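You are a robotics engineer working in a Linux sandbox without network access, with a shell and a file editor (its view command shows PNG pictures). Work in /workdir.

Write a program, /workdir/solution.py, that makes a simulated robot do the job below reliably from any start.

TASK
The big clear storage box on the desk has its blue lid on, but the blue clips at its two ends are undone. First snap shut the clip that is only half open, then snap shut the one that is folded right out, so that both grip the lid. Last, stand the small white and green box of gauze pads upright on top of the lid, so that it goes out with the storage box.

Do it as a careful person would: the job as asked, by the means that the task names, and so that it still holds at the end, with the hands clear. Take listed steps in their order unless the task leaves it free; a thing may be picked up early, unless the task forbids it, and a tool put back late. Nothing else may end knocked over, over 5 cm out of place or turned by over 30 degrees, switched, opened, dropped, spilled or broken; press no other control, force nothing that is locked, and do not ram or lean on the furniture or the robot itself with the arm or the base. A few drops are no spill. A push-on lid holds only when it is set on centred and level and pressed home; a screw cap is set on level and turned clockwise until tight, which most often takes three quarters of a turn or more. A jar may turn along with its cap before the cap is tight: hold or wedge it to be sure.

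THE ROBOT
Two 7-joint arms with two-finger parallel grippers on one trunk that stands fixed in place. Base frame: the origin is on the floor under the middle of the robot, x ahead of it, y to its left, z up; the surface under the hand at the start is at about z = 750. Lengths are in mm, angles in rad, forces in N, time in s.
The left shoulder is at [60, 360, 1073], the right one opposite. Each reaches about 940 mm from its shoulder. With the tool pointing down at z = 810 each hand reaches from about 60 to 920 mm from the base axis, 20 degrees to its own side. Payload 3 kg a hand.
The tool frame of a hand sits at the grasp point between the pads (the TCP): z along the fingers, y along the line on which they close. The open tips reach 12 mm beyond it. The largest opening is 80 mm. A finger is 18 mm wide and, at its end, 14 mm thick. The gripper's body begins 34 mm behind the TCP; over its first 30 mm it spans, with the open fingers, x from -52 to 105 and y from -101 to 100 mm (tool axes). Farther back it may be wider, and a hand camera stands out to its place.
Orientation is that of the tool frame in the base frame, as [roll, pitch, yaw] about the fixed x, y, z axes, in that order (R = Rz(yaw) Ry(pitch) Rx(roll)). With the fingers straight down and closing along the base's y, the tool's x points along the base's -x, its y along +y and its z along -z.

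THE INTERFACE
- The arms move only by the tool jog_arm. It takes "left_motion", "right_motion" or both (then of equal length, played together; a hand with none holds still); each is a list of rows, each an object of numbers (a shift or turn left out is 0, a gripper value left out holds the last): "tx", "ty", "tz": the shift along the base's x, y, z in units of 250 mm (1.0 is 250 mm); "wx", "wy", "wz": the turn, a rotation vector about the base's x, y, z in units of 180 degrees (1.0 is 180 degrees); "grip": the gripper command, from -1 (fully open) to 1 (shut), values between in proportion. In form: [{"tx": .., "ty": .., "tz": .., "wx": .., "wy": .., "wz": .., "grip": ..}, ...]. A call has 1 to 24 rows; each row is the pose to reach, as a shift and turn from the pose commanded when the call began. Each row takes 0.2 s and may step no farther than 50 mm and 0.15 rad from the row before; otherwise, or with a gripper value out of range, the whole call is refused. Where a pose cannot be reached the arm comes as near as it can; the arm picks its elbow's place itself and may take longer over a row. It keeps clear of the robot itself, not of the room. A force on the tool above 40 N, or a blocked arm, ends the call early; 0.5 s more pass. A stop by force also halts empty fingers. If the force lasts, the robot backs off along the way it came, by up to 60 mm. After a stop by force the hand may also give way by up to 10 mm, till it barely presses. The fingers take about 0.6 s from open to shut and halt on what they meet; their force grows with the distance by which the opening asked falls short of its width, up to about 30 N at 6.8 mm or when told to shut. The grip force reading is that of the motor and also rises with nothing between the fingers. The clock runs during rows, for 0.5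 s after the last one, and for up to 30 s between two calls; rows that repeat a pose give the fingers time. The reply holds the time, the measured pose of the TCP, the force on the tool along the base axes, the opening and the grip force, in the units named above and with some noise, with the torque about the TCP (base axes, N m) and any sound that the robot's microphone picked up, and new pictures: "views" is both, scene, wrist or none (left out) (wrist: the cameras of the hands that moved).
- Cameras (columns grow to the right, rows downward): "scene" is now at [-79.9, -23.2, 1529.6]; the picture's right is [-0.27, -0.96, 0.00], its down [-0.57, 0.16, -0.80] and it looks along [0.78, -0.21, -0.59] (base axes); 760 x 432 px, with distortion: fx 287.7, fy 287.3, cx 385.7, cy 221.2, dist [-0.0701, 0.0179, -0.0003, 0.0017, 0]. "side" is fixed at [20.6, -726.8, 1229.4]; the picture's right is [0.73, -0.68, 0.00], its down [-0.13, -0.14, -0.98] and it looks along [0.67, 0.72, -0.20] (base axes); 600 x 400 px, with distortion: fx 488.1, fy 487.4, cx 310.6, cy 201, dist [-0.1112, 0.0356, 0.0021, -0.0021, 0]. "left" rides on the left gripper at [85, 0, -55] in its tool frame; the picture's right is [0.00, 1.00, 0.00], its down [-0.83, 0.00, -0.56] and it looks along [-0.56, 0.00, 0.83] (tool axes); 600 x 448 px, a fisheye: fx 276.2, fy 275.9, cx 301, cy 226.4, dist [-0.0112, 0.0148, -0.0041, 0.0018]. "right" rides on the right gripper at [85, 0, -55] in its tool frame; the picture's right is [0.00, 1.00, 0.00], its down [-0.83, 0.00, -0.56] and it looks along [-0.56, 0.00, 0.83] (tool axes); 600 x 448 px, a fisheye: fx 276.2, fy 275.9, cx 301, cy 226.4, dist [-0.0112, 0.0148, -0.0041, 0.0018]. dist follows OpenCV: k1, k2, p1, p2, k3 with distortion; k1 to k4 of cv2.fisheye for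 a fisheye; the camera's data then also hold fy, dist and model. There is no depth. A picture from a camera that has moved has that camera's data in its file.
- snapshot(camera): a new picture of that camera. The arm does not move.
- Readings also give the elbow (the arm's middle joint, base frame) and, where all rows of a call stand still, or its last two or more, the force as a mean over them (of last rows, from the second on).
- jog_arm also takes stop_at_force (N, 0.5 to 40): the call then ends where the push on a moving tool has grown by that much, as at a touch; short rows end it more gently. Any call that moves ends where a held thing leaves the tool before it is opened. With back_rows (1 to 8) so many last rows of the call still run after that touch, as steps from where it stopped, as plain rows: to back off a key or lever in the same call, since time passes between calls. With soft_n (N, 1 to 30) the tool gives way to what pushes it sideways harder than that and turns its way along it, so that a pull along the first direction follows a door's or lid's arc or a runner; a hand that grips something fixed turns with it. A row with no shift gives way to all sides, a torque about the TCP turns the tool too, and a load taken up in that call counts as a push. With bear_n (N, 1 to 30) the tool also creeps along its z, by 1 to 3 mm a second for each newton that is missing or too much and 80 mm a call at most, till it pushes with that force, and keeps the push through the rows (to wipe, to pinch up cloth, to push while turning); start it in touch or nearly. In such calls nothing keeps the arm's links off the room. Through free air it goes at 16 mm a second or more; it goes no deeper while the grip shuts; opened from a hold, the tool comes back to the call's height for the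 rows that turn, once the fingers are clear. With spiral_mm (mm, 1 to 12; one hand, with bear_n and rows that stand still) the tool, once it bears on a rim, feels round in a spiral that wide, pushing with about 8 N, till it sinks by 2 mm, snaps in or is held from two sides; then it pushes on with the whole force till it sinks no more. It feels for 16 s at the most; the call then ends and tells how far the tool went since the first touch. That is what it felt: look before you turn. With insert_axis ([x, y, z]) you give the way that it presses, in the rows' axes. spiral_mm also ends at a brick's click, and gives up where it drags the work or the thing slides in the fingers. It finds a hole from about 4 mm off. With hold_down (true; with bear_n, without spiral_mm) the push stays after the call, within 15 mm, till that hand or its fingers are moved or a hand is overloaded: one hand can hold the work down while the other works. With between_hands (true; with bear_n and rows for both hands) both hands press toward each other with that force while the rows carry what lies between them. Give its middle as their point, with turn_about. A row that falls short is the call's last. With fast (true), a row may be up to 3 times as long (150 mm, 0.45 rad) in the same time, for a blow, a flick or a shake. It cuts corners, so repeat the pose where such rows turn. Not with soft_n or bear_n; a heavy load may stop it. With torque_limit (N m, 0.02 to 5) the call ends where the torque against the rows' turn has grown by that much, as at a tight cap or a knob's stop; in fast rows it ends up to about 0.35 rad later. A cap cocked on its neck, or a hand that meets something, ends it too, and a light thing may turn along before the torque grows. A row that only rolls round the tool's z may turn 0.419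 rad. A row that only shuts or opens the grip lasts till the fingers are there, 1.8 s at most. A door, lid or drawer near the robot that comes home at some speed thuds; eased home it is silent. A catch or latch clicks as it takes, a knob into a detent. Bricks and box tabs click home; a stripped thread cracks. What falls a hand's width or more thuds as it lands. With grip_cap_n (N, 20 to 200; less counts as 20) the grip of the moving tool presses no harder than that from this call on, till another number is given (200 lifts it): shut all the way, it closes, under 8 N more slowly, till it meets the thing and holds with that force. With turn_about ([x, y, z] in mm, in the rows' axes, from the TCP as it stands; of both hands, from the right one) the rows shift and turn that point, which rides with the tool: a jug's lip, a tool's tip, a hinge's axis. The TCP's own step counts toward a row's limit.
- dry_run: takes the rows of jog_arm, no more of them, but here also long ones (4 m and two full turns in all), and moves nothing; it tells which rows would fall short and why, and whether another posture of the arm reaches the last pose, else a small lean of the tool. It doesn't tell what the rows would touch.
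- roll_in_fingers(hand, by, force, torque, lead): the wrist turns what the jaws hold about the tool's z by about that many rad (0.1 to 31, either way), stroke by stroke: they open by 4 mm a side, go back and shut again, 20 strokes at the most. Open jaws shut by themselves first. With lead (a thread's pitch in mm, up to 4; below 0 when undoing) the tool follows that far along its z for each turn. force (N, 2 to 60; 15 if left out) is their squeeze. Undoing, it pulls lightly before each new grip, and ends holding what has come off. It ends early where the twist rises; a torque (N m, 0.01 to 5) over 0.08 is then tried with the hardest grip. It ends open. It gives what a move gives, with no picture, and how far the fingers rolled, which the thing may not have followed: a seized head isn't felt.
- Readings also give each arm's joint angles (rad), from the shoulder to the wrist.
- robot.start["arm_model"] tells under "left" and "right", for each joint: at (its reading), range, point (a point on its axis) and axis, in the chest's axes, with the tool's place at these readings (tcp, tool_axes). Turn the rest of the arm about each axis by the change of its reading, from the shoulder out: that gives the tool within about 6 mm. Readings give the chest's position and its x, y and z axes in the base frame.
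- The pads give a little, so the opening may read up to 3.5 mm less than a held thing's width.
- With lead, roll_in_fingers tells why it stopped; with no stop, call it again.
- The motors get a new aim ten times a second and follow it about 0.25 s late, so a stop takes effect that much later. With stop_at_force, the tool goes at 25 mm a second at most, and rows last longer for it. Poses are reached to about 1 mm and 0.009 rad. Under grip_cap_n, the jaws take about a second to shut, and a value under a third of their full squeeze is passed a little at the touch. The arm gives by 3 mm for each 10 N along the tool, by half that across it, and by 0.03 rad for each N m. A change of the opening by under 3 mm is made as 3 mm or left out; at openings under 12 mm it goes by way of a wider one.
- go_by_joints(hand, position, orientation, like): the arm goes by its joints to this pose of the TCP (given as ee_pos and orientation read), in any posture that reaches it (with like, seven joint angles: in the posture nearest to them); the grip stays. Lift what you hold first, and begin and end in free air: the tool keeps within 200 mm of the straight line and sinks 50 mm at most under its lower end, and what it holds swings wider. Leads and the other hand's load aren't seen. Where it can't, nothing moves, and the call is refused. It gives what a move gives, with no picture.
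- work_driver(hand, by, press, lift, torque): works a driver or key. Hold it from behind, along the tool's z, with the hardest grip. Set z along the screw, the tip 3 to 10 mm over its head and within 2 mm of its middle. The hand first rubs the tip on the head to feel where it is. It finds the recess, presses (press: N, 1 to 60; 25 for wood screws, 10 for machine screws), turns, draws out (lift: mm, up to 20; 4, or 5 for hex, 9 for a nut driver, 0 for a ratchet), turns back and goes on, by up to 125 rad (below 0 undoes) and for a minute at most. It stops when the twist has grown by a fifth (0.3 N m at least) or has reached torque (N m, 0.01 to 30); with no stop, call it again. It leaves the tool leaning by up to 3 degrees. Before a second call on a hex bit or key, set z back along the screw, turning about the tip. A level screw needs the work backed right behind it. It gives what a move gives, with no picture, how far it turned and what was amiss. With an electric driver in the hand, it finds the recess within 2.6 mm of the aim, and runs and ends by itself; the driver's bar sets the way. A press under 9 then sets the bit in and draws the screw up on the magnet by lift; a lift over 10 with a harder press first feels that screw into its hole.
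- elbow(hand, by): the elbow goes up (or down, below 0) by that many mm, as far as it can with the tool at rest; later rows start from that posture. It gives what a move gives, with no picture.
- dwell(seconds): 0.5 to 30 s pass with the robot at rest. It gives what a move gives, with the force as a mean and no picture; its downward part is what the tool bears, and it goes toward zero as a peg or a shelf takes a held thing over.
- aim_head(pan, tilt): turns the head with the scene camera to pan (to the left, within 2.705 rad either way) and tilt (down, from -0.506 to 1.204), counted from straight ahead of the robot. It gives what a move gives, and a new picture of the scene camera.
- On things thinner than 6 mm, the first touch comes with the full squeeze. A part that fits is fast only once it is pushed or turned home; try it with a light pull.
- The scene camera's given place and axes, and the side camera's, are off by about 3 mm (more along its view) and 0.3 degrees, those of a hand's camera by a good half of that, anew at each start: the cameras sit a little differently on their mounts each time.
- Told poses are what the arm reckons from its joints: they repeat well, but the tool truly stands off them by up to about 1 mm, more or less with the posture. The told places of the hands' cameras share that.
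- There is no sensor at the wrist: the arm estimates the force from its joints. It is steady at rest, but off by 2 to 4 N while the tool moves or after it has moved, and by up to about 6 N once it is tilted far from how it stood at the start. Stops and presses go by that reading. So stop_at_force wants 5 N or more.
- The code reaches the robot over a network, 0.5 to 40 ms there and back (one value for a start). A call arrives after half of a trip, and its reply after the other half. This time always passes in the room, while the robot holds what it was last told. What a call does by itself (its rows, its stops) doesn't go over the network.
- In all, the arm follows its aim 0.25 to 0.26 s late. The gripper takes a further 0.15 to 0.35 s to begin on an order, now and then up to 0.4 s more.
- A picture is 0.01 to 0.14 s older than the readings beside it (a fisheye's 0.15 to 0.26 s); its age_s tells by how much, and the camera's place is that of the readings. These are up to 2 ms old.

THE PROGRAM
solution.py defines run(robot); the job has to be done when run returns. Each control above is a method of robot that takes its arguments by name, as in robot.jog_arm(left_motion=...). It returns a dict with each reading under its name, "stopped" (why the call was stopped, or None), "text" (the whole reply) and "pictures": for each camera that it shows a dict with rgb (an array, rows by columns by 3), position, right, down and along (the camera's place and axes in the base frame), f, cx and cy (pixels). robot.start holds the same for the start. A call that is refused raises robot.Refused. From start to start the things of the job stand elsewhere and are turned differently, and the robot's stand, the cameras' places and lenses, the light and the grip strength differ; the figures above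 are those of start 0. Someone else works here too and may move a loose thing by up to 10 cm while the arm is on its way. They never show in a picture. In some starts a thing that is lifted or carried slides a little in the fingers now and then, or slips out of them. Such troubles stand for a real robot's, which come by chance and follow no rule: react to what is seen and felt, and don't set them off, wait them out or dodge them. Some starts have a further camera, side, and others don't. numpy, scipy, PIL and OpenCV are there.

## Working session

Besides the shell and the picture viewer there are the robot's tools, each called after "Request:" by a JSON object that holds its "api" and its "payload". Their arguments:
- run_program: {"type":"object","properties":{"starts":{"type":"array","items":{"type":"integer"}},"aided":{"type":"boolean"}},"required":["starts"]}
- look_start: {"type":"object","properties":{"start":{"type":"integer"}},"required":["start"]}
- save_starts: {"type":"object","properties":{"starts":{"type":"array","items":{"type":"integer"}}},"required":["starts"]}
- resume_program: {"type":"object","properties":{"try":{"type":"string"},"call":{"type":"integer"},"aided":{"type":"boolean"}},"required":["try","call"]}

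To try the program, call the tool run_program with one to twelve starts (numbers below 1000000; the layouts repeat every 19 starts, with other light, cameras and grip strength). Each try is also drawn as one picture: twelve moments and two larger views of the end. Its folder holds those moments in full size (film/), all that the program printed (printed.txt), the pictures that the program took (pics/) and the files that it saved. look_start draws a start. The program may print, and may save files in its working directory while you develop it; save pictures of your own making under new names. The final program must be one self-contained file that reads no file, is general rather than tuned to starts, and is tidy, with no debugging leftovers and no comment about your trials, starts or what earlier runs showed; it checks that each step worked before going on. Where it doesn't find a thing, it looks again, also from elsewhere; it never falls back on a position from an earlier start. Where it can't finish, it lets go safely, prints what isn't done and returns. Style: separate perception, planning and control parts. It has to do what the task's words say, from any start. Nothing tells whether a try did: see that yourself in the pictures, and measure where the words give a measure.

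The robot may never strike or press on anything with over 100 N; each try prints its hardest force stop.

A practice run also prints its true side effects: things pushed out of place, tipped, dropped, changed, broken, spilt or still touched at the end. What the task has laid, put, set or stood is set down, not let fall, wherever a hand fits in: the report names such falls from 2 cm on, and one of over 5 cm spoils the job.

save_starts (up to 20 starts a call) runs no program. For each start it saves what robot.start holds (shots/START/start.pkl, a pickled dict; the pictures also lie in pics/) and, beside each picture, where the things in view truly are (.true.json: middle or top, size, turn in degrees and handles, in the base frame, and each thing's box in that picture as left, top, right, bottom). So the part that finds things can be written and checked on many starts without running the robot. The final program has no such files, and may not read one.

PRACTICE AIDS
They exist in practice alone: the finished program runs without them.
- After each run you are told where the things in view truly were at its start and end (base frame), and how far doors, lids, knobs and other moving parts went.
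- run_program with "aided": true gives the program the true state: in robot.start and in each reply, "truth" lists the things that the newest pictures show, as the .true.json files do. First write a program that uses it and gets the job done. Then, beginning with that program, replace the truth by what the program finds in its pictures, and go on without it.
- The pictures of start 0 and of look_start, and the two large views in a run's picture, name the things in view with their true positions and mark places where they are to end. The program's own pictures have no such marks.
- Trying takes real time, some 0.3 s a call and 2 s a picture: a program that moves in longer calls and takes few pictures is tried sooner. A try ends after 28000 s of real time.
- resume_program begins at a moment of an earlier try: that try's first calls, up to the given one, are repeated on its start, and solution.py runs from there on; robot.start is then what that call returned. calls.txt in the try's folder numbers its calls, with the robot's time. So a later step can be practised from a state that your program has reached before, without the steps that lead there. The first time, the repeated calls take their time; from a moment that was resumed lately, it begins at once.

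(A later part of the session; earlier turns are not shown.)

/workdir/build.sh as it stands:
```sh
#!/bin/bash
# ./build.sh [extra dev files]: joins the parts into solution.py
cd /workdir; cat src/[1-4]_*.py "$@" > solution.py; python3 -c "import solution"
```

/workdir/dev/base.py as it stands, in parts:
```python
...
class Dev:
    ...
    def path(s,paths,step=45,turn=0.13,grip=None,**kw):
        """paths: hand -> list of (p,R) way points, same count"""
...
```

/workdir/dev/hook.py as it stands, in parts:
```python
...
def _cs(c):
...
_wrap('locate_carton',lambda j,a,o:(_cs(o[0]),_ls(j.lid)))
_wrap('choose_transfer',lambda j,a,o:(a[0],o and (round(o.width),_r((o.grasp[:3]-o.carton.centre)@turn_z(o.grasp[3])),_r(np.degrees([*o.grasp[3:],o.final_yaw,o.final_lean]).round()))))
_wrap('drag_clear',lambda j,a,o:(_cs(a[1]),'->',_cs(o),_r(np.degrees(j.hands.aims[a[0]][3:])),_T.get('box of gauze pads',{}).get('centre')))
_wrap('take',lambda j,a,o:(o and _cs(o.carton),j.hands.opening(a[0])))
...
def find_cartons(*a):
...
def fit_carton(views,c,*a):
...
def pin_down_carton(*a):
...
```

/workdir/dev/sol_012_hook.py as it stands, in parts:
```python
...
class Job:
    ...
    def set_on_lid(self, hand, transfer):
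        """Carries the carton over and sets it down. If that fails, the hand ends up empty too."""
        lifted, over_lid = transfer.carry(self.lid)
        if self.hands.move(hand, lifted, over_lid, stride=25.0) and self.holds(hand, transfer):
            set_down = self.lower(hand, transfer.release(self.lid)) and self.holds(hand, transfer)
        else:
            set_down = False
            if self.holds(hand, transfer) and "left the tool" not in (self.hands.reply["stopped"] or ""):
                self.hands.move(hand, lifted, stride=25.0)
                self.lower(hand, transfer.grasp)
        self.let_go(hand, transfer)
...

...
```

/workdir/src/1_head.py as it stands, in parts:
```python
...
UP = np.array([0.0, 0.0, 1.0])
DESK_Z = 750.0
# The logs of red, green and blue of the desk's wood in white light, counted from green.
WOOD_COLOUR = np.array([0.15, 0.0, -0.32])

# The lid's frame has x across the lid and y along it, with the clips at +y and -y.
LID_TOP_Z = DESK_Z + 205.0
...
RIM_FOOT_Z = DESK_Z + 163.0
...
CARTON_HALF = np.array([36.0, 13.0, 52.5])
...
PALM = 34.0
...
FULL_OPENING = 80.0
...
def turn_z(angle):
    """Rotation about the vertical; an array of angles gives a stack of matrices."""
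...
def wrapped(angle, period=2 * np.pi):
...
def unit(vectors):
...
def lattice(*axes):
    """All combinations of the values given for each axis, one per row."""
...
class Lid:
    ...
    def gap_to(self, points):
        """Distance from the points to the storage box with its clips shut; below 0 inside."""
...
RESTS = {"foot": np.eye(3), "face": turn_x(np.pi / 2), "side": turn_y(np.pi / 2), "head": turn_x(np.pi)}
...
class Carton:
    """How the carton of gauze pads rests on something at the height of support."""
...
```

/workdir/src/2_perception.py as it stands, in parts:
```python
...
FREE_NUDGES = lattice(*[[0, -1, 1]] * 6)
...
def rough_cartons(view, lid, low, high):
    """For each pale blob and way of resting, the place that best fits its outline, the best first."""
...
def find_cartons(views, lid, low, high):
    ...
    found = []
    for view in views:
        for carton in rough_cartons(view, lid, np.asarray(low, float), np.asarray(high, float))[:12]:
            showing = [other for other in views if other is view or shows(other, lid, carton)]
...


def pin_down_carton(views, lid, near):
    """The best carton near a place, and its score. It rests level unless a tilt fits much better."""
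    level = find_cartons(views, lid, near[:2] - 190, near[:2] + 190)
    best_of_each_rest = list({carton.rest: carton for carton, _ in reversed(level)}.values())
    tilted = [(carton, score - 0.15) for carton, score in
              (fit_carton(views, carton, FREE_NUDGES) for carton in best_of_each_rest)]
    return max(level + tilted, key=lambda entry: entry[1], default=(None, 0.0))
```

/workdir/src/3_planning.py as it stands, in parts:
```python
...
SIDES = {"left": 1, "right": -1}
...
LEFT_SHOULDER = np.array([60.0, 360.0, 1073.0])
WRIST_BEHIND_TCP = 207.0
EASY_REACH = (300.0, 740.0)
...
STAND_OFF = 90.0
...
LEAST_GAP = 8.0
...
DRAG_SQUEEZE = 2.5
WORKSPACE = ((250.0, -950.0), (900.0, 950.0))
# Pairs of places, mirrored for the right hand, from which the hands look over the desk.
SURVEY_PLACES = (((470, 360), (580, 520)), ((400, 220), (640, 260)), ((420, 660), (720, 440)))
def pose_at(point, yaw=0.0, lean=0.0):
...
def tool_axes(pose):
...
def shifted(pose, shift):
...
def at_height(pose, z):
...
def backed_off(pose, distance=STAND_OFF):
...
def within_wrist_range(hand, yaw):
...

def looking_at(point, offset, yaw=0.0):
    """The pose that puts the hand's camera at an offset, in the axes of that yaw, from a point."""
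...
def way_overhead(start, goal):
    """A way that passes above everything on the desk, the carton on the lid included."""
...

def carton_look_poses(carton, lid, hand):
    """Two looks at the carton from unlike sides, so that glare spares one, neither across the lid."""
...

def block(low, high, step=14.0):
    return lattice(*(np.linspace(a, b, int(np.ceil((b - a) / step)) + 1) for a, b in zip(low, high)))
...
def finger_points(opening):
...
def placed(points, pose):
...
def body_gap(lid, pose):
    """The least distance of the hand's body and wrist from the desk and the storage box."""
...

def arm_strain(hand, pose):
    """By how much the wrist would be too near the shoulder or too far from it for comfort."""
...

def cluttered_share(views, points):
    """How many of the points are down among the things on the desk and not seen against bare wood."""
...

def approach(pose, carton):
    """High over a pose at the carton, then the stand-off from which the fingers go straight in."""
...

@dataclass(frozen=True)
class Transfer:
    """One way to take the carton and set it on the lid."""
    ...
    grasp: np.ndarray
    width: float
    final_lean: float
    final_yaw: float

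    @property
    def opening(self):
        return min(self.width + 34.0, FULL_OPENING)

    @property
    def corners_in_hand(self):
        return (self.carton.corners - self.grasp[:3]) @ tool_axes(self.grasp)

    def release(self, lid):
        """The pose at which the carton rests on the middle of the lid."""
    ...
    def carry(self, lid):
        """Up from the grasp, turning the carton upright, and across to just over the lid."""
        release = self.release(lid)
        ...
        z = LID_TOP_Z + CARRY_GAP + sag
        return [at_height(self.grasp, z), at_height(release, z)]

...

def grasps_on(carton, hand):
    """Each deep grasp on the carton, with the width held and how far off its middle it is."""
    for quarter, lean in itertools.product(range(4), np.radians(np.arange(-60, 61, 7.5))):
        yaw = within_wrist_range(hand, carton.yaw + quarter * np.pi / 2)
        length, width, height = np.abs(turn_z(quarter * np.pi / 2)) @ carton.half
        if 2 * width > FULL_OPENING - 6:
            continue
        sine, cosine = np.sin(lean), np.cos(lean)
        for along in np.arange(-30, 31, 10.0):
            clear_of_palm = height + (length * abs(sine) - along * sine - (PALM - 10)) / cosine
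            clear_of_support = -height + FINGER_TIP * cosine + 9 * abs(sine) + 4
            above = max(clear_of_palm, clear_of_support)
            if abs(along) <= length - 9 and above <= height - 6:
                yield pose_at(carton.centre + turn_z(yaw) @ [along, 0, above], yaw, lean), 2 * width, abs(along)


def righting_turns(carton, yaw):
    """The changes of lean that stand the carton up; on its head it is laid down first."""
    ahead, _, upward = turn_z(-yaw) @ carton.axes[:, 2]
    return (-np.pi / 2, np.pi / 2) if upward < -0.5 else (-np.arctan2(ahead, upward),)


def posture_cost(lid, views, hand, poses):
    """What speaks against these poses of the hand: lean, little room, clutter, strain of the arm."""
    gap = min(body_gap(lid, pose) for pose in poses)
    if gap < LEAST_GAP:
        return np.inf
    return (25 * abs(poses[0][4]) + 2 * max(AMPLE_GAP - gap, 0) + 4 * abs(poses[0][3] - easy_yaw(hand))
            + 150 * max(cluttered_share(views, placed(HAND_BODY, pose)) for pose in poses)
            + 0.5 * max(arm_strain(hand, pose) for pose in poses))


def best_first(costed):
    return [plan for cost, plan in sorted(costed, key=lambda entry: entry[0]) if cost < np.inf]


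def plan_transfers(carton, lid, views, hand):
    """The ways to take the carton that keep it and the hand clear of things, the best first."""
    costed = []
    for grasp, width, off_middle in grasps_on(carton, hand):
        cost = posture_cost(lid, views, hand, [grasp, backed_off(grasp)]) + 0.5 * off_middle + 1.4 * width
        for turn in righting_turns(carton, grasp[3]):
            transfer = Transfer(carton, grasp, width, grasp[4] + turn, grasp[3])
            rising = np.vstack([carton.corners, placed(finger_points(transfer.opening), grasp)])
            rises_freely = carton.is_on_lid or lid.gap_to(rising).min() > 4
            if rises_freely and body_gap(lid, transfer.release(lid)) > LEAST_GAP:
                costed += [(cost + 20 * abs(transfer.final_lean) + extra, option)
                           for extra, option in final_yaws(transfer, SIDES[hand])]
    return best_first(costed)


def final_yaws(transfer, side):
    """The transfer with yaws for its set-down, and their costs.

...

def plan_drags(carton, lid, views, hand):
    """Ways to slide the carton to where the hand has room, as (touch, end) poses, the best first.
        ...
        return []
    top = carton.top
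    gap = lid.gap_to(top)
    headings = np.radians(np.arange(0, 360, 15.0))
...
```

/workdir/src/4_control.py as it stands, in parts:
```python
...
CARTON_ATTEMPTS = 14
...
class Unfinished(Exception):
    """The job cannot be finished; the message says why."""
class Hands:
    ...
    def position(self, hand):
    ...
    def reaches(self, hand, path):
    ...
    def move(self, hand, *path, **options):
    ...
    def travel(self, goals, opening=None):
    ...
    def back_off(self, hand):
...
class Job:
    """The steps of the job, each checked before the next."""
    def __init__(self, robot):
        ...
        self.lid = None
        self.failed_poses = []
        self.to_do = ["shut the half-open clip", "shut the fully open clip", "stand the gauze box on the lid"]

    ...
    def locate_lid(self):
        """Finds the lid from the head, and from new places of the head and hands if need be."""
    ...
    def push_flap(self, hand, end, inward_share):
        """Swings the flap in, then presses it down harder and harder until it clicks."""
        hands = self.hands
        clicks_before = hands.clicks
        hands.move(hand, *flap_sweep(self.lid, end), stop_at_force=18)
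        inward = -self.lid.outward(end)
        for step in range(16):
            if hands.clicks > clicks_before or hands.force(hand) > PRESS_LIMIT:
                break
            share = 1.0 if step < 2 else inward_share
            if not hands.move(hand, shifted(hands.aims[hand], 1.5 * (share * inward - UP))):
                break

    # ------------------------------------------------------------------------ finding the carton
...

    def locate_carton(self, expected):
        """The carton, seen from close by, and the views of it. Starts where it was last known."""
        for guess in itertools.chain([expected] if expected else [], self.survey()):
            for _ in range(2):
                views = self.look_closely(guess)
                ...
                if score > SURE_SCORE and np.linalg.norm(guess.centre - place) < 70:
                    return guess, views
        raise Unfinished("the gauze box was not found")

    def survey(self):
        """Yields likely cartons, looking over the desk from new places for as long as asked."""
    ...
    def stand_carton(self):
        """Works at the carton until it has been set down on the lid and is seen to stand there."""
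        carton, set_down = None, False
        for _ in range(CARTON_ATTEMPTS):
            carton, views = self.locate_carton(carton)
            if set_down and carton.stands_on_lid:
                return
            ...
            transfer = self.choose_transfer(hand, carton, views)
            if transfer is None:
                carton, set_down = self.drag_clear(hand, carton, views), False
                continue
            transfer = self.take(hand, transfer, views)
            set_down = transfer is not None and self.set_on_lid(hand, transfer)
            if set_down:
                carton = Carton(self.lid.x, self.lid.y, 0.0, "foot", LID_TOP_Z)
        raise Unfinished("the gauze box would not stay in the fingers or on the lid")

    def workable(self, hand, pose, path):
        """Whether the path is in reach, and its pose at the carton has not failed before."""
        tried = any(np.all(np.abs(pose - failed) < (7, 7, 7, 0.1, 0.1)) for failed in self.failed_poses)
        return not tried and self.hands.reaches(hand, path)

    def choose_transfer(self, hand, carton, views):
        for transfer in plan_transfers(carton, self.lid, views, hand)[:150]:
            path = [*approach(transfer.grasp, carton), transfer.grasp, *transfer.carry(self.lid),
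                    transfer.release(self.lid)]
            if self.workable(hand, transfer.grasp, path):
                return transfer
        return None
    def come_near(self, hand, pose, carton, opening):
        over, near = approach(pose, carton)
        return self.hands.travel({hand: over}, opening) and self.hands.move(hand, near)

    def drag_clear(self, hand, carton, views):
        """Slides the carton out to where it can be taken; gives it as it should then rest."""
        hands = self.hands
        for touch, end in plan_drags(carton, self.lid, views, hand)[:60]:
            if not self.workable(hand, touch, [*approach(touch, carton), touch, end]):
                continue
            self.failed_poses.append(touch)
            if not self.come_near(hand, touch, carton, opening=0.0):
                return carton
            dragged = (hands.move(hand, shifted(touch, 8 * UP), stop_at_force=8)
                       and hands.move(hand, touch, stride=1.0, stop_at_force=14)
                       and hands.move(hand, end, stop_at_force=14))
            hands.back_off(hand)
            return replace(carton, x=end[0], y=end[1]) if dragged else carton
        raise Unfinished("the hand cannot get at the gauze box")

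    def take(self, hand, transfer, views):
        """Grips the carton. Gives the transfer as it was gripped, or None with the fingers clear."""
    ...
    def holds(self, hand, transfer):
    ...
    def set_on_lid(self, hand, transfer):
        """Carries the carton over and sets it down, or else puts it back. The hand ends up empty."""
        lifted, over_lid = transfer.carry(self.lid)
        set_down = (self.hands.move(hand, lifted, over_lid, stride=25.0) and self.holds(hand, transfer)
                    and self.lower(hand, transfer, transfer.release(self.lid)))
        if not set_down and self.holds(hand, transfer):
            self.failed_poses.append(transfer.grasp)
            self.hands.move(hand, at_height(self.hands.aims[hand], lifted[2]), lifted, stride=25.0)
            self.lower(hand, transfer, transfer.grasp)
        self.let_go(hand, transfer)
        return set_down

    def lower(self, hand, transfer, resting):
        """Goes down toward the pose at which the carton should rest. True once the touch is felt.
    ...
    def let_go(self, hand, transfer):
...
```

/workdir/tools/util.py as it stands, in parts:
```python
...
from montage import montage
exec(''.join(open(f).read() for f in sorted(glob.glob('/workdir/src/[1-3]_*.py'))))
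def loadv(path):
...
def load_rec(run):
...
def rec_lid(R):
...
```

View /workdir/view/fp.png

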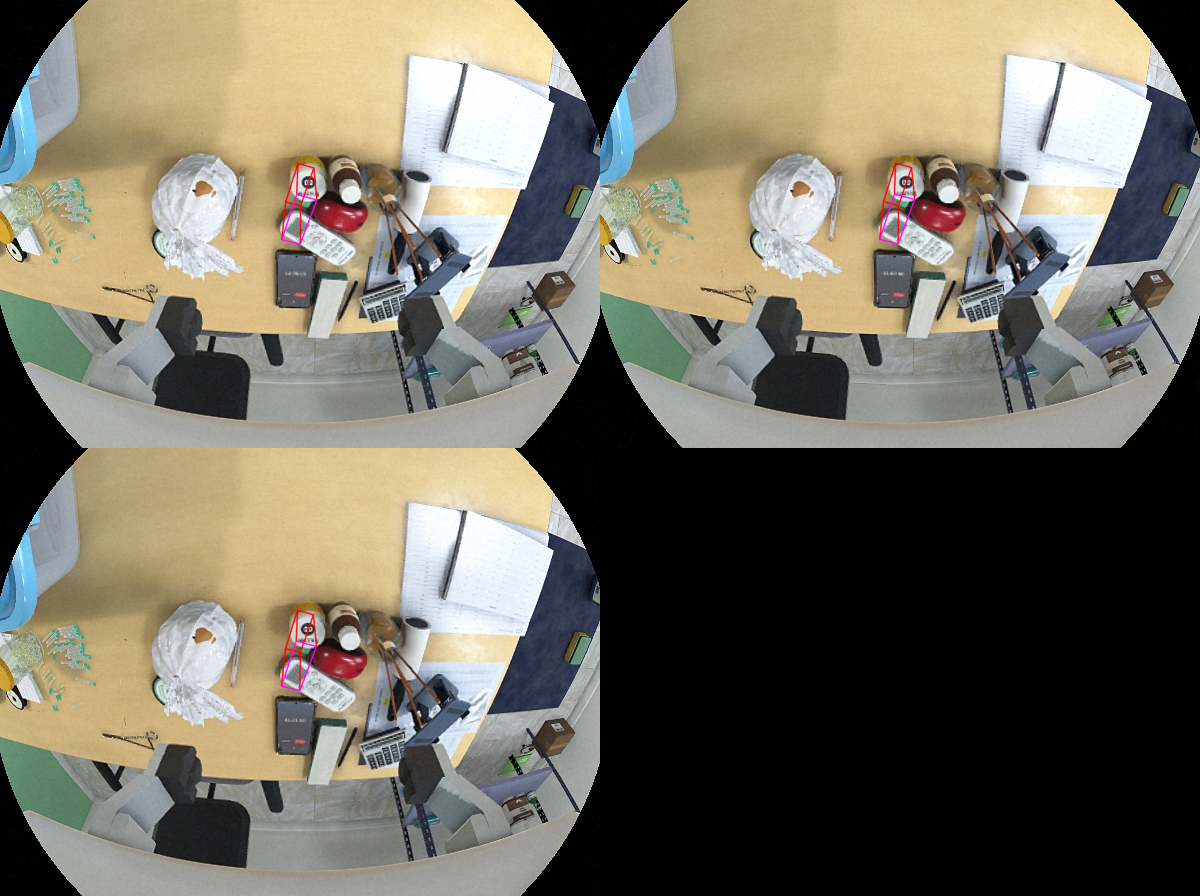

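```bash
cd /workdir && cp -r src src_016 && python3 - <<'E'
import re
def sub(path,pairs):
    s=open(path).read()
    for a,b in pairs:
        assert s.count(a)==1,(path,a,s.count(a))
        s=s.replace(a,b)
    open(path,'w').write(s)

sub('src/1_head.py',[
("DESK_Z = 750.0\n","DESK_Z = 750.0\n# The corners of the part of the desk that the hands can work on.\nWORKSPACE = np.array([(250.0, -950.0), (860.0, 950.0)])\n"),
('''    @property
    def half(self):
        """Half its size along the level axes of its yaw and along the vertical."""
        return np.abs(RESTS[self.rest]) @ CARTON_HALF

    @property
    def centre(self):
        return np.array([self.x, self.y, self.support + self.half[2]])
''','''    @property
    def centre(self):
        return np.array([self.x, self.y, self.support + np.abs(RESTS[self.rest][2]) @ CARTON_HALF])
'''),
])

sub('src/2_perception.py',[
("rough_cartons(view, lid, np.asarray(low, float), np.asarray(high, float))[:12]","rough_cartons(view, lid, low, high)[:12]"),
('''    level = find_cartons(views, lid, near[:2] - 190, near[:2] + 190)
    best_of_each_rest = list({carton.rest: carton for carton, _ in reversed(level)}.values())
    tilted = [(carton, score - 0.15) for carton, score in
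              (fit_carton(views, carton, FREE_NUDGES) for carton in best_of_each_rest)]
    return max(level + tilted, key=lambda entry: entry[1], default=(None, 0.0))
''','''    level = find_cartons(views, lid, *np.clip([near[:2] - 190, near[:2] + 190], *WORKSPACE))
    unlike = []
    for carton, _ in level:
        if all(carton.rest != other.rest or np.linalg.norm(carton.centre - other.centre) > 40 for other in unlike):
            unlike.append(carton)
    tilted = [(carton, score - 0.15) for carton, score in
              (fit_carton(views, carton, FREE_NUDGES) for carton in unlike[:5])]
    return max(level + tilted, key=lambda entry: entry[1], default=(None, 0.0))
'''),
])

s=open('src/3_planning.py').read()
def between(s,a,b,new):
    i=s.index(a); j=s.index(b,i); return s[:i]+new+s[j:]
s=s.replace("WORKSPACE = ((250.0, -950.0), (900.0, 950.0))\n","")
s=between(s,'def looking_at(','def looking_at(','''def shoulder_to_wrist(hand, pose):
    return backed_off(pose, WRIST_BEHIND_TCP)[:3] - LEFT_SHOULDER * [1, SIDES[hand], 1]


def arm_strain(hand, pose):
    """By how much the wrist would be too near the shoulder or too far from it for comfort."""
    distance = np.linalg.norm(shoulder_to_wrist(hand, pose))
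    return max(EASY_REACH[0] - distance, distance - EASY_REACH[1], 0.0)


def drawn_within_reach(hand, poses):
    """The poses, all shifted toward the shoulder by as much as the farthest of them needs."""
    arm = max((shoulder_to_wrist(hand, pose) for pose in poses), key=np.linalg.norm)
    excess = max(np.linalg.norm(arm) - EASY_REACH[1], 0.0)
    return [shifted(pose, -excess * unit(arm * [1, 1, 0])) for pose in poses]


''')
s=between(s,'def carton_look_poses(','def block(','''def carton_beneath(lid, point):
    """A first guess at the carton after the fingers parted from it at that point."""
    over_lid = lid.gap_to(np.array([point[0], point[1], DESK_Z])) < 0
    return Carton(point[0], point[1], 0.0, "foot", LID_TOP_Z if over_lid else DESK_Z)


def carton_look_poses(carton, lid, hand):
    """Two looks at the carton from unlike sides, so that glare spares one, neither across the lid."""
    away = SIDES[hand] if carton.is_on_lid else np.sign(carton.y - lid.y)
    foot = np.array([carton.x, carton.y, carton.support])
    height = 320.0 if carton.is_on_lid else 360.0
    return drawn_within_reach(hand, [looking_at(foot, np.array([x, y, height]))
                                     for x, y in ((-50.0, 120 * away), (-130.0, 0.0))])


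''')
i=s.rindex('def arm_strain('); j=s.index('def cluttered_share'); s=s[:i]+s[j:]
s=between(s,'def approach(','@dataclass','''def approach(start, pose, carton):
    """The way to high over a pose at the carton, and on to where the fingers go straight in."""
    over = at_height(pose, carton.support + (220 if carton.is_on_lid else 300))
    return [*way_overhead(start, over), backed_off(pose)]


''')
s=s.replace('''    width: float
    final_lean: float
''','''    width: float
    draw_out: float
    final_lean: float
''')
s=s.replace('"""Up from the grasp, turning the carton upright, and across to just over the lid."""','"""Out from under the rim if need be, up, and across to just over the lid while turning."""')
s=s.replace('''        return [at_height(self.grasp, z), at_height(release, z)]''','''        drawn_out = backed_off(self.grasp, self.draw_out)
        return [drawn_out, at_height(drawn_out, z), at_height(release, z)]''')
s=between(s,'def grasps_on(','def posture_cost(','''def grasps_on(carton, hand):
    """Each deep grasp across a level axis of the carton, with the width held and its offset."""
    centre, axes, corners = carton.centre, carton.axes, carton.corners
    for axis, sign in itertools.product((0, 1), (-1, 1)):
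        line = sign * axes[:, axis]
        if abs(line[2]) > 0.12:
            continue
        yaw = within_wrist_range(hand, np.arctan2(-line[0], line[1]))
        for lean, along in lattice(np.radians(np.arange(-60, 61, 7.5)), np.arange(-40, 41, 10.0)):
            pose = pose_at(centre + turn_z(yaw) @ [along, 0, 0], yaw, lean)
            clear_of_palm = (np.max((pose[:3] - corners) @ tool_axes(pose)[:, 2]) - (PALM - 10)) / np.cos(lean)
            clear_of_support = corners[:, 2].min() + 4 - placed(finger_points(0.0), pose)[:, 2].min()
            grasp = shifted(pose, UP * max(clear_of_palm, clear_of_support))
            if np.all(np.abs((grasp[:3] - centre) @ axes) <= CARTON_HALF - (7, 6, 6)):
                yield grasp, 2 * CARTON_HALF[axis], abs(along)


def draw_out_needed(carton, lid, grasp):
    """How far back the hand must go before the carton can rise past the rim. None if it cannot."""
    if carton.is_on_lid:
        return 0.0
    fingers = placed(finger_points(FULL_OPENING), grasp)
    for distance in np.arange(0.0, STAND_OFF + 1, 15.0):
        points = np.vstack([carton.corners, fingers]) - distance * tool_axes(grasp)[:, 2]
        in_the_way = points[lid.gap_to(points * [1, 1, 0]) < 5]
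        if len(in_the_way) == 0:
            return distance
        if in_the_way[:, 2].max() > RIM_FOOT_Z - 25 or lid.gap_to(fingers).min() < -10:
            break
    return None


def righting_turns(carton, yaw):
    """Changes of lean, with their costs, that stand the carton up or lay it down for a new grasp."""
    ahead, _, upward = turn_z(-yaw) @ carton.axes[:, 2]
    upright = -np.arctan2(ahead, upward)
    return [(0, upright)] + [(200, wrapped(upright + quarter)) for quarter in (-np.pi / 2, np.pi / 2)]


''')
s=between(s,'    costed = []\n    for grasp, width','def final_yaws(','''    costed = []
    for grasp, width, offset in grasps_on(carton, hand):
        draw_out = draw_out_needed(carton, lid, grasp)
        if draw_out is None:
            continue
        cost = posture_cost(lid, views, hand, [grasp, backed_off(grasp)]) + 0.5 * (offset + draw_out) + 1.4 * width
        for turn_cost, turn in righting_turns(carton, grasp[3]):
            transfer = Transfer(carton, grasp, width, draw_out, grasp[4] + turn, grasp[3])
            if body_gap(lid, transfer.release(lid)) > LEAST_GAP:
                costed += [(cost + turn_cost + 20 * abs(transfer.final_lean) + yaw_cost, option)
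                           for yaw_cost, option in final_yaws(transfer, SIDES[hand])]
    return best_first(costed)


''')
s=between(s,'def plan_drags(','def plan_drags(','''def outermost_top_point(carton, lid):
    """The point of the carton's upper face, well within its edges, that is farthest from the box."""
    upward = carton.axes[2] * (np.abs(carton.axes[2]) == np.abs(carton.axes[2]).max())
    within = lattice(*[[0, -1, 1]] * 3) * (CARTON_HALF - 13) * (upward == 0)
    return max(carton.centre + (within + np.sign(upward) * CARTON_HALF) @ carton.axes.T, key=lid.gap_to)


''')
s=s.replace("    top = carton.top\n","    top = outermost_top_point(carton, lid)\n")
open('src/3_planning.py','w').write(s)

sub('src/4_control.py',[
("        self.failed_poses = []\n","        self.guesses = []\n        self.failed_poses = []\n"),
('''    def locate_carton(self, expected):
        """The carton, seen from close by, and the views of it. Starts where it was last known."""
        for guess in itertools.chain([expected] if expected else [], self.survey()):
''','''    def locate_carton(self):
        """The carton, seen from close by, and the views of it. Starts where it was last known."""
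        for guess in itertools.chain(self.guesses, self.survey()):
'''),
('''                    return guess, views
''','''                    self.guesses = [guess]
                    return guess, views
'''),
('''        carton, set_down = None, False
        for _ in range(CARTON_ATTEMPTS):
            carton, views = self.locate_carton(carton)
''','''        set_down = False
        for _ in range(CARTON_ATTEMPTS):
            carton, views = self.locate_carton()
'''),
('''            if transfer is None:
                carton, set_down = self.drag_clear(hand, carton, views), False
                continue
            transfer = self.take(hand, transfer, views)
            set_down = transfer is not None and self.set_on_lid(hand, transfer)
            if set_down:
                carton = Carton(self.lid.x, self.lid.y, 0.0, "foot", LID_TOP_Z)
''','''            if transfer:
                transfer = self.take(hand, transfer, views)
            else:
                self.drag_clear(hand, carton, views)
            set_down = transfer is not None and self.set_on_lid(hand, transfer)
'''),
('''    def workable(self, hand, pose, path):
        """Whether the path is in reach, and its pose at the carton has not failed before."""
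        tried = any(np.all(np.abs(pose - failed) < (7, 7, 7, 0.1, 0.1)) for failed in self.failed_poses)
        return not tried and self.hands.reaches(hand, path)
''','''    def workable(self, hand, carton, pose, *onward):
        """Whether a pose at the carton has not failed before, and the ways to it and on are in reach."""
        tried = any(np.all(np.abs(pose - failed) < (7, 7, 7, 0.1, 0.1)) for failed in self.failed_poses)
        return not tried and self.hands.reaches(hand, [*approach(self.hands.aims[hand], pose, carton), pose, *onward])
'''),
('''            path = [*approach(transfer.grasp, carton), transfer.grasp, *transfer.carry(self.lid),
                    transfer.release(self.lid)]
            if self.workable(hand, transfer.grasp, path):
''','''            if self.workable(hand, carton, transfer.grasp, *transfer.carry(self.lid), transfer.release(self.lid)):
'''),
('''        over, near = approach(pose, carton)
        return self.hands.travel({hand: over}, opening) and self.hands.move(hand, near)
''','''        *overhead, near = approach(self.hands.aims[hand], pose, carton)
        return self.hands.move(hand, *overhead, opening=opening) and self.hands.move(hand, near)
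'''),
('''        """Slides the carton out to where it can be taken; gives it as it should then rest."""
        hands = self.hands
        for touch, end in plan_drags(carton, self.lid, views, hand)[:60]:
            if not self.workable(hand, touch, [*approach(touch, carton), touch, end]):
                continue
            self.failed_poses.append(touch)
            if not self.come_near(hand, touch, carton, opening=0.0):
                return carton
            dragged = (hands.move(hand, shifted(touch, 8 * UP), stop_at_force=8)
                       and hands.move(hand, touch, stride=1.0, stop_at_force=14)
                       and hands.move(hand, end, stop_at_force=14))
            hands.back_off(hand)
            return replace(carton, x=end[0], y=end[1]) if dragged else carton
        raise Unfinished("the hand cannot get at the gauze box")
''','''        """Slides the carton out to where it can be taken."""
        hands = self.hands
        drags = plan_drags(carton, self.lid, views, hand)[:60]
        touch, end = next((drag for drag in drags if self.workable(hand, carton, *drag)), (None, None))
        if touch is None:
            raise Unfinished("the hand cannot get at the gauze box")
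        self.failed_poses.append(touch)
        if self.come_near(hand, touch, carton, opening=0.0):
            if (hands.move(hand, shifted(touch, 8 * UP), stop_at_force=8)
                    and hands.move(hand, touch, stride=1.0, stop_at_force=14)):
                hands.move(hand, end, stop_at_force=14)
                self.guesses.insert(0, carton_beneath(self.lid, hands.position(hand)))
            hands.back_off(hand)
'''),
('''        lifted, over_lid = transfer.carry(self.lid)
        set_down = (self.hands.move(hand, lifted, over_lid, stride=25.0) and self.holds(hand, transfer)
                    and self.lower(hand, transfer, transfer.release(self.lid)))
        if not set_down and self.holds(hand, transfer):
            self.failed_poses.append(transfer.grasp)
            self.hands.move(hand, at_height(self.hands.aims[hand], lifted[2]), lifted, stride=25.0)
            self.lower(hand, transfer, transfer.grasp)
        self.let_go(hand, transfer)
''','''        hands = self.hands
        drawn_out, lifted, over_lid = transfer.carry(self.lid)
        set_down = (hands.move(hand, drawn_out, lifted, over_lid, stride=25.0) and self.holds(hand, transfer)
                    and self.lower(hand, transfer, transfer.release(self.lid)))
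        if not set_down and self.holds(hand, transfer):
            self.failed_poses.append(transfer.grasp)
            hands.move(hand, at_height(hands.aims[hand], lifted[2]), lifted, stride=25.0)
            self.lower(hand, transfer, at_height(drawn_out, transfer.grasp[2]))
        self.guesses.insert(0, carton_beneath(self.lid, hands.position(hand)))
        self.let_go(hand, transfer)
'''),
])
s=open('dev/hook.py').read()
s=s.replace("(_cs(a[1]),'->',_cs(o),","(_cs(a[1]),'->',_cs(j.guesses[0]),").replace("o and (round(o.width),","o and (round(o.width),round(o.draw_out),")
open('dev/hook.py','w').write(s)
E
./build.sh; cat tools/t_plan.py; cat dev/only_carton.py; tail -8 runs/016_start35/log.txt | cut -c1-250; sed -n 66,73p runs/016_start32/calls.txt | cut -c1-200
```

```text
from util import *
for s in range(19):
    T=things(s); L=true_lid(T); g=T['box of gauze pads']; out=''
    for rest in ('foot','face','side'):
        c=Carton(g['centre'][0],g['centre'][1],np.radians(g['yaw']),rest,DESK_Z); t=time.time()
        P=plan_transfers(c,L,[],'left')
        if P: p=P[0]; out+=' | %d w%.0f %s y%.0f l%.0f>y%.0f l%.0f'%(len(P),p.width,((p.grasp[:3]-c.centre)@turn_z(p.grasp[3])).round()[[0,2]].astype(int),*np.degrees([*p.grasp[3:],p.final_yaw,p.final_lean]))
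        else: out+=' | none'
    print(s,out,'%.1fs'%(time.time()-t))

# ---- dev: only the carton step, for resumed tries
def _co(self):
    self.locate_lid(); self.stand_carton()
Job.carry_out=_co
look_closely call 76 foot 750 (700 527 14) err [80.0, 246.8, 39.5] 15
   cartons ['foot 797 714 1: 0.37', 'side 772 750 95: 0.34', 'foot 600 726 143: 0.33']
   truth free fit foot 759 (786 706 0) err [102.1, 438.4, 48.5] 1 [6.4, -8.9] 0.40
   cartons ['face 686 269 0: 1.14', 'face 687 268 181: 0.80', 'foot 678 -185 49: 0.67']
look_closely call 91 face 750 (686 269 0) err [2.4, 0.7, 0.0] 1
   cartons ['face 685 268 -1: 1.27', 'face 685 267 179: 0.82', 'foot 552 251 -3: 0.60']
locate_carton call 91 ('face 750 (685 268 -1) err [0.9, -0.0, 0.0] 0', ('lid err', [-1.8, -1.1, -0.5], 'clips', -0.0, -0.0))
choose_transfer call 91 ('left', None)
66 84.1 s jog_arm
67 86.5 s jog_arm
68 89.4 s jog_arm
69 90.8 s jog_arm
70 92.3 s jog_arm
71 95.5 s jog_arm
72 96.5 s dwell
73 96.5 s snapshot
```

```bash
cd /workdir/tools && python3 t_plan.py; python3 - <<'E'
import sys; sys.path.insert(0,'/workdir/tools')
from util import *
for run,ns,near in (('016_start32',(73,76),(456,227,0)),('016_start32',(87,90),(484,359,0)),('016_start35',(88,91),(686,269,0))):
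    R=load_rec(run); L=rec_lid(R); V=[r['view'] for r in R if r['n'] in ns]
    t=time.time(); c,q=pin_down_carton(V,L,np.array(near,float)); print(run,len(V),c,q,'%.1fs'%(time.time()-t)); print(c.axes.round(2))
    t=time.time(); P=plan_transfers(c,L,V,'left'); print(len(P),'%.1fs'%(time.time()-t))
    for p in P[:24:4]: print('  w%.0f d%.0f %s y%.0f l%.0f>y%.0f l%.0f'%(p.width,p.draw_out,((p.grasp[:3]-c.centre)@turn_z(p.grasp[3])).round()[[0,2]].astype(int),*np.degrees([*p.grasp[3:],p.final_yaw,p.final_lean])))
    D=plan_drags(c,L,V,'left'); print('drags',len(D),[ (d[0][:3].round(),np.degrees(d[0][3:]).round(),d[1][:2].round()) for d in D[:2]])
E
```

```text
0  | 556 w26 [ 0 28] y-40 l0>y-40 l0 | 508 w72 [0 5] y50 l-15>y128 l75 | 384 w26 [ 0 25] y140 l-15>y128 l75 0.2s
1  | 680 w26 [ 0 28] y6 l0>y6 l0 | 476 w72 [0 5] y96 l-15>y128 l75 | 636 w26 [30 21] y6 l30>y-52 l-60 0.2s
2  | 664 w26 [ 0 28] y-20 l0>y-20 l0 | 492 w72 [0 5] y-110 l-15>y128 l75 | 628 w26 [ 0 25] y-20 l-15>y128 l75 0.2s
3  | 548 w26 [ 0 28] y-64 l0>y-64 l0 | 508 w72 [0 5] y26 l-15>y128 l75 | 396 w26 [ 0 25] y116 l-15>y128 l75 0.2s
4  | 648 w26 [ 0 28] y19 l0>y19 l0 | 464 w72 [0 5] y-71 l-15>y128 l75 | 628 w26 [ 0 25] y19 l-15>y128 l75 0.2s
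5  | 680 w26 [ 0 28] y3 l0>y3 l0 | 476 w72 [0 5] y93 l-15>y128 l75 | 640 w26 [30 21] y3 l30>y-52 l-60 0.2s
6  | 372 w26 [-20  28] y-20 l0>y-20 l0 | 228 w72 [-10   3] y-110 l0>y-110 l0 | 264 w26 [-20  12] y-20 l0>y-20 l0 0.2s
7  | 672 w26 [ 0 28] y21 l0>y21 l0 | 460 w72 [0 5] y111 l-15>y128 l75 | 640 w26 [ 0 25] y-159 l-15>y128 l75 0.2s
8  | 632 w26 [ 0 28] y44 l0>y44 l0 | 476 w72 [0 5] y134 l-15>y128 l75 | 600 w26 [ 0 25] y-136 l-15>y128 l75 0.2s
9  | 664 w26 [ 0 28] y-30 l0>y-30 l0 | 484 w72 [0 5] y60 l-15>y128 l75 | 628 w26 [ 0 25] y-210 l-15>y-210 l75 0.2s
10  | 628 w26 [ 0 28] y-117 l0>y-117 l0 | 508 w72 [0 5] y-207 l-15>y-207 l75 | 584 w26 [ 0 25] y-117 l-15>y128 l75 0.2s
11  | 220 w26 [ 0 28] y-95 l0>y-95 l0 | none | 324 w26 [ 0 25] y-95 l-15>y128 l75 0.2s
12  | 656 w26 [ 0 28] y-109 l0>y-109 l0 | 508 w72 [0 5] y-199 l-15>y-199 l75 | 600 w26 [ 0 25] y-109 l-15>y128 l75 0.2s
13  | 184 w26 [-20  28] y-50 l0>y-50 l0 | none | 164 w26 [ 0 25] y-50 l-15>y-50 l-15 0.2s
14  | 532 w26 [ 0 28] y-95 l0>y-95 l0 | 508 w72 [0 5] y-5 l-15>y128 l75 | 380 w26 [ 0 25] y85 l-15>y128 l75 0.2s
15  | 80 w26 [20 35] y-195 l38>y-195 l38 | 64 w72 [40  6] y75 l38>y-52 l-52 | 136 w26 [-40  15] y-15 l-22>y128 l67 0.1s
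16  | 664 w26 [ 0 28] y14 l0>y14 l0 | 488 w72 [0 5] y-76 l-15>y128 l75 | 632 w26 [ 0 25] y14 l-15>y128 l75 0.2s
17  | 676 w26 [ 0 28] y-36 l0>y-36 l0 | 500 w72 [0 5] y-126 l-15>y128 l75 | 628 w26 [ 0 25] y-36 l-15>y128 l75 0.2s
18  | 616 w26 [ 0 28] y-96 l0>y-96 l0 | 508 w72 [30  6] y-6 l30>y-52 l-60 | 568 w26 [ 0 25] y-96 l-15>y128 l75 0.2s
016_start32 2 Carton(x=np.float64(484.05692837034724), y=np.float64(193.43009071004067), yaw=np.float64(2.161061769059862), rest='foot', support=np.float64(762.5), tilt_x=np.float64(0.5666666666666667), tilt_y=np.float64(0.36666666666666664)) 1.0718910821159264 3.7s
[[-0.44 -0.83  0.34]
 [ 0.65 -0.55 -0.52]
 [ 0.62 -0.01  0.78]]
52 0.1s
  w26 d60 [ 0 39] y-56 l-60>y-56 l-9
  w26 d75 [-10  15] y-56 l-45>y-56 l6
  w26 d75 [ 0 22] y-56 l-53>y-17 l-1
  w26 d60 [-10  22] y-56 l-60>y-52 l-9
  w26 d75 [-10   9] y-56 l-53>y-56 l-1
  w26 d75 [ 0 25] y-56 l-45>y-56 l6
drags 2 [(array([490., 186., 882.]), array([105.,  60.]), array([490., 376.])), (array([489., 186., 882.]), array([120.,  60.]), array([489., 376.]))]
016_start32 2 Carton(x=np.float64(368.958959711365), y=np.float64(325.44693325315694), yaw=np.float64(-0.022222222222222223), rest='foot', support=np.float64(750.0), tilt_x=np.float64(0.0), tilt_y=np.float64(0.0)) 0.73718437089692 3.1s
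[[ 1.    0.02  0.  ]
 [-0.02  1.    0.  ]
 [ 0.    0.    1.  ]]
664 0.3s
  w26 d0 [ 0 28] y-1 l0>y-1 l0
  w26 d0 [10 28] y-1 l0>y-17 l0
  w26 d0 [ 0 28] y-181 l0>y-181 l0
  w26 d0 [10 32] y-1 l7>y-1 l7
  w26 d0 [ 0 33] y-181 l-7>y-181 l-7
  w26 d0 [10 37] y-1 l22>y-1 l22
drags 294 [(array([340., 330., 866.]), array([-30.,   7.]), array([495., 485.])), (array([341., 331., 866.]), array([-45.,   7.]), array([496., 487.]))]
016_start35 2 Carton(x=np.float64(685.055068836045), y=np.float64(267.7431163954944), yaw=np.float64(-0.011111111111111112), rest='face', support=np.float64(750.0), tilt_x=np.float64(0.0), tilt_y=np.float64(0.0)) 1.2617824362733903 3.2s
[[ 1.    0.   -0.01]
 [-0.01  0.   -1.  ]
 [ 0.    1.    0.  ]]
0 0.1s
drags 12 [(array([708., 305., 788.]), array([-90., -30.]), array([742., 431.])), (array([708., 305., 788.]), array([-105.,  -30.]), array([742., 431.]))]
```

```bash
cd /workdir/tools && sed 's#/workdir/src/#/workdir/src_016/#' util.py > util_old.py && sed 's/from util import/from util_old import/' t_plan.py > t_plan_old.py && python3 t_plan_old.py | cut -d'|' -f1,2 | tr '\n' ';'; cd /workdir && ./build.sh dev/hook.py dev/only_carton.py
```

```text
0  | 464 w26 [ 0 28] y-40 l0>y-40 l0 ;1  | 528 w26 [ 0 28] y6 l0>y6 l0 ;2  | 528 w26 [ 0 28] y-20 l0>y-20 l0 ;3  | 460 w26 [ 0 28] y-64 l0>y-64 l0 ;4  | 512 w26 [ 0 28] y19 l0>y19 l0 ;5  | 528 w26 [ 0 28] y3 l0>y3 l0 ;6  | 296 w26 [-20  28] y-20 l0>y-20 l0 ;7  | 520 w26 [ 0 28] y21 l0>y21 l0 ;8  | 512 w26 [ 0 28] y44 l0>y44 l0 ;9  | 528 w26 [ 0 28] y-30 l0>y-30 l0 ;10  | 512 w26 [ 0 28] y-117 l0>y-117 l0 ;11  | 156 w26 [ 0 28] y-95 l0>y-95 l0 ;12  | 528 w26 [ 0 28] y-109 l0>y-109 l0 ;13  | 120 w26 [-20  28] y-50 l0>y-50 l0 ;14  | 452 w26 [ 0 28] y-95 l0>y-95 l0 ;15  | 48 w26 [20 35] y-195 l38>y-195 l38 ;16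  | 520 w26 [ 0 29] y14 l0>y14 l0 ;17  | 536 w26 [ 0 28] y-36 l0>y-36 l0 ;18  | 504 w26 [ 0 28] y-96 l0>y-96 l0 ;
```

Request:
{"api": "resume_program", "payload": {"try": "016_start32", "call": 70, "aided": true}}

```text
start 32: the program ran to its end; ended at 211 s after 70 calls; force stops 2, the hardest at 40 N; side effects: gauze box tipped; gauze box was dropped, not set down; box of gauze pads was let fall 20 cm into its place; picture: runs/017_start32/film.png
truly, at the start (base frame, mm): rear box clip middle [630.0, 197.0, 927.0], turned to 42.0 degrees (shut 0.0, open 80.0); front box clip middle [630.0, -408.0, 913.0], turned to 80.0 degrees (shut 0.0, open 80.0); box of gauze pads middle [460.0, 228.0, 802.0], turned -50.0 degrees; storage box lid middle [630.0, -100.0, 940.0], turned -180.0 degrees; folded hand towel middle [630.0, -200.0, 782.0], turned -180.0 degrees; storage box middle [630.0, -100.0, 837.0], turned -180.0 degrees; folded hand towel middle [630.0, 0.0, 782.0], turned -180.0 degrees
truly, at the end (base frame, mm): rear box clip middle [630.0, 177.0, 930.0], turned to -0.0 degrees (shut 0.0, open 80.0); front box clip middle [630.0, -377.0, 930.0], turned to -0.0 degrees (shut 0.0, open 80.0); box of gauze pads middle [488.0, 195.0, 813.0], turned -57.0 degrees; storage box lid middle [630.0, -100.0, 940.0], turned -180.0 degrees; sharps bin flap middle [872.0, -564.0, 898.0], turned to 150.0 degrees (shut 0.0, open 150.0)
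truly, parts that move: rear box clip turns from 0 (shut) to 80 (open) degrees: 42 at the start, -0 to 42 on the way, -0 at the end; front box clip turns from 0 (shut) to 80 (open) degrees: 80 at the start, -0 to 80 on the way, -0 at the end; sharps bin flap turns from 0 (shut) to 150 (open) degrees: 150 at the start, 150 to 150 on the way, 150 at the end; kitchen scale tare button slides from 0 (shut) to 2 (open) mm: -0 at the start, -0 to -0 on the way, -0 at the end; sticky roll turns from 0 (shut) to 360 (open) degrees: -0 at the start, -0 to -0 on the way, -0 at the end
Stopped, as the gauze box was not found. Not done: shut the half-open clip; shut the fully open clip; stand the gauze box on the lid.
```

```bash
cd /workdir && cut -c1-230 runs/017_start32/log.txt | head -24
```

```text
locate_lid call 3 ('lid err', [-6.6, 6.7, 0.0], 'clips', -0.0, -0.0)
   cartons ['side 848 665 2: 0.64', 'side 535 955 -1: 0.60', 'foot 572 -52 30: 0.56']
look_closely call 18 side 750 (848 665 2) err [375.8, 458.1, -27.0] 59
   cartons ['face 759 687 93: 0.45', 'side 718 698 94: 0.44', 'foot 833 696 119: 0.43']
   truth free fit side 719 (719 714 86) err [533.0, -196.1, -58.0] -37 [-33.1, -19.1] 0.62
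look_closely call 24 side 750 (535 955 -1) err [29.7, 761.3, -27.0] 56
   cartons ['side 708 908 92: 0.72', 'side 706 905 274: 0.55', 'face 731 906 3: 0.47']
   cartons ['side 382 -531 281: 0.74', 'head 369 494 73: 0.69', 'foot 502 177 137: 0.67']
look_closely call 39 side 750 (382 -531 281) err [694.5, -237.1, -27.0] -22
   cartons ['foot 342 -476 34: 0.31', 'face 345 -358 92: 0.29', 'side 484 -357 243: 0.26']
look_closely call 46 head 750 (369 494 73) err [251.9, 200.6, -10.5] -50
   cartons ['face 337 471 89: 0.34', 'foot 330 404 154: 0.33', 'side 321 350 7: 0.32']
   cartons ['side 839 666 3: 0.67', 'face 545 -280 326: 0.62', 'foot 741 -179 65: 0.60']
look_closely call 61 side 750 (839 666 3) err [371.1, 454.6, -27.0] 60
   cartons ['foot 836 676 4: 0.52', 'side 717 696 94: 0.44', 'face 828 689 92: 0.43']
look_closely call 68 face 955 (545 -280 326) err [311.7, -363.5, 155.0] 23
   cartons ['head 641 -385 -1: 0.64', 'foot 602 -388 4: 0.52', 'head 409 -125 87: 0.47']
```

```bash
cd /workdir && cat > dev/only_carton.py <<'E'

# ---- dev: only the carton step, for resumed tries
def _co(self):
    self.locate_lid(); self.guesses=[carton_beneath(self.lid,self.hands.position('left'))]; self.stand_carton()
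Job.carry_out=_co
E
./build.sh dev/hook.py dev/only_carton.py; grep -n "dropped at\|set_on_lid call" runs/016_start35/log.txt
```

```text
21:   truth dropped at [666.4, 260.5, 1070.5] [684.0, 268.0, 763.0] 90
22:set_on_lid call 70 False
```

Request:
{"api": "resume_program", "payload": {"try": "016_start32", "call": 70, "aided": true}}

```text
start 32: the program ran to its end; ended at 549 s after 1267 calls; force stops 0; side effects: gauze box tipped; picture: runs/018_start32/film.png
truly, at the start (base frame, mm): rear box clip middle [630.0, 197.0, 927.0], turned to 42.0 degrees (shut 0.0, open 80.0); front box clip middle [630.0, -408.0, 913.0], turned to 80.0 degrees (shut 0.0, open 80.0); box of gauze pads middle [460.0, 228.0, 802.0], turned -50.0 degrees; storage box lid middle [630.0, -100.0, 940.0], turned -180.0 degrees; folded hand towel middle [630.0, -200.0, 782.0], turned -180.0 degrees; storage box middle [630.0, -100.0, 837.0], turned -180.0 degrees; folded hand towel middle [630.0, 0.0, 782.0], turned -180.0 degrees
truly, at the end (base frame, mm): rear box clip middle [630.0, 177.0, 930.0], turned to -0.0 degrees (shut 0.0, open 80.0); front box clip middle [630.0, -377.0, 930.0], turned to -0.0 degrees (shut 0.0, open 80.0); box of gauze pads middle [624.0, -92.0, 991.0], turned 62.0 degrees; storage box lid middle [630.0, -100.0, 940.0], turned -180.0 degrees; sharps bin flap middle [872.0, -564.0, 898.0], turned to 150.0 degrees (shut 0.0, open 150.0)
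truly, parts that move: rear box clip turns from 0 (shut) to 80 (open) degrees: 42 at the start, -0 to 42 on the way, -0 at the end; front box clip turns from 0 (shut) to 80 (open) degrees: 80 at the start, -0 to 80 on the way, -0 at the end; sharps bin flap turns from 0 (shut) to 150 (open) degrees: 150 at the start, 150 to 150 on the way, 150 at the end
Stopped, as the gauze box would not stay in the fingers or on the lid. Not done: shut the half-open clip; shut the fully open clip; stand the gauze box on the lid.
```

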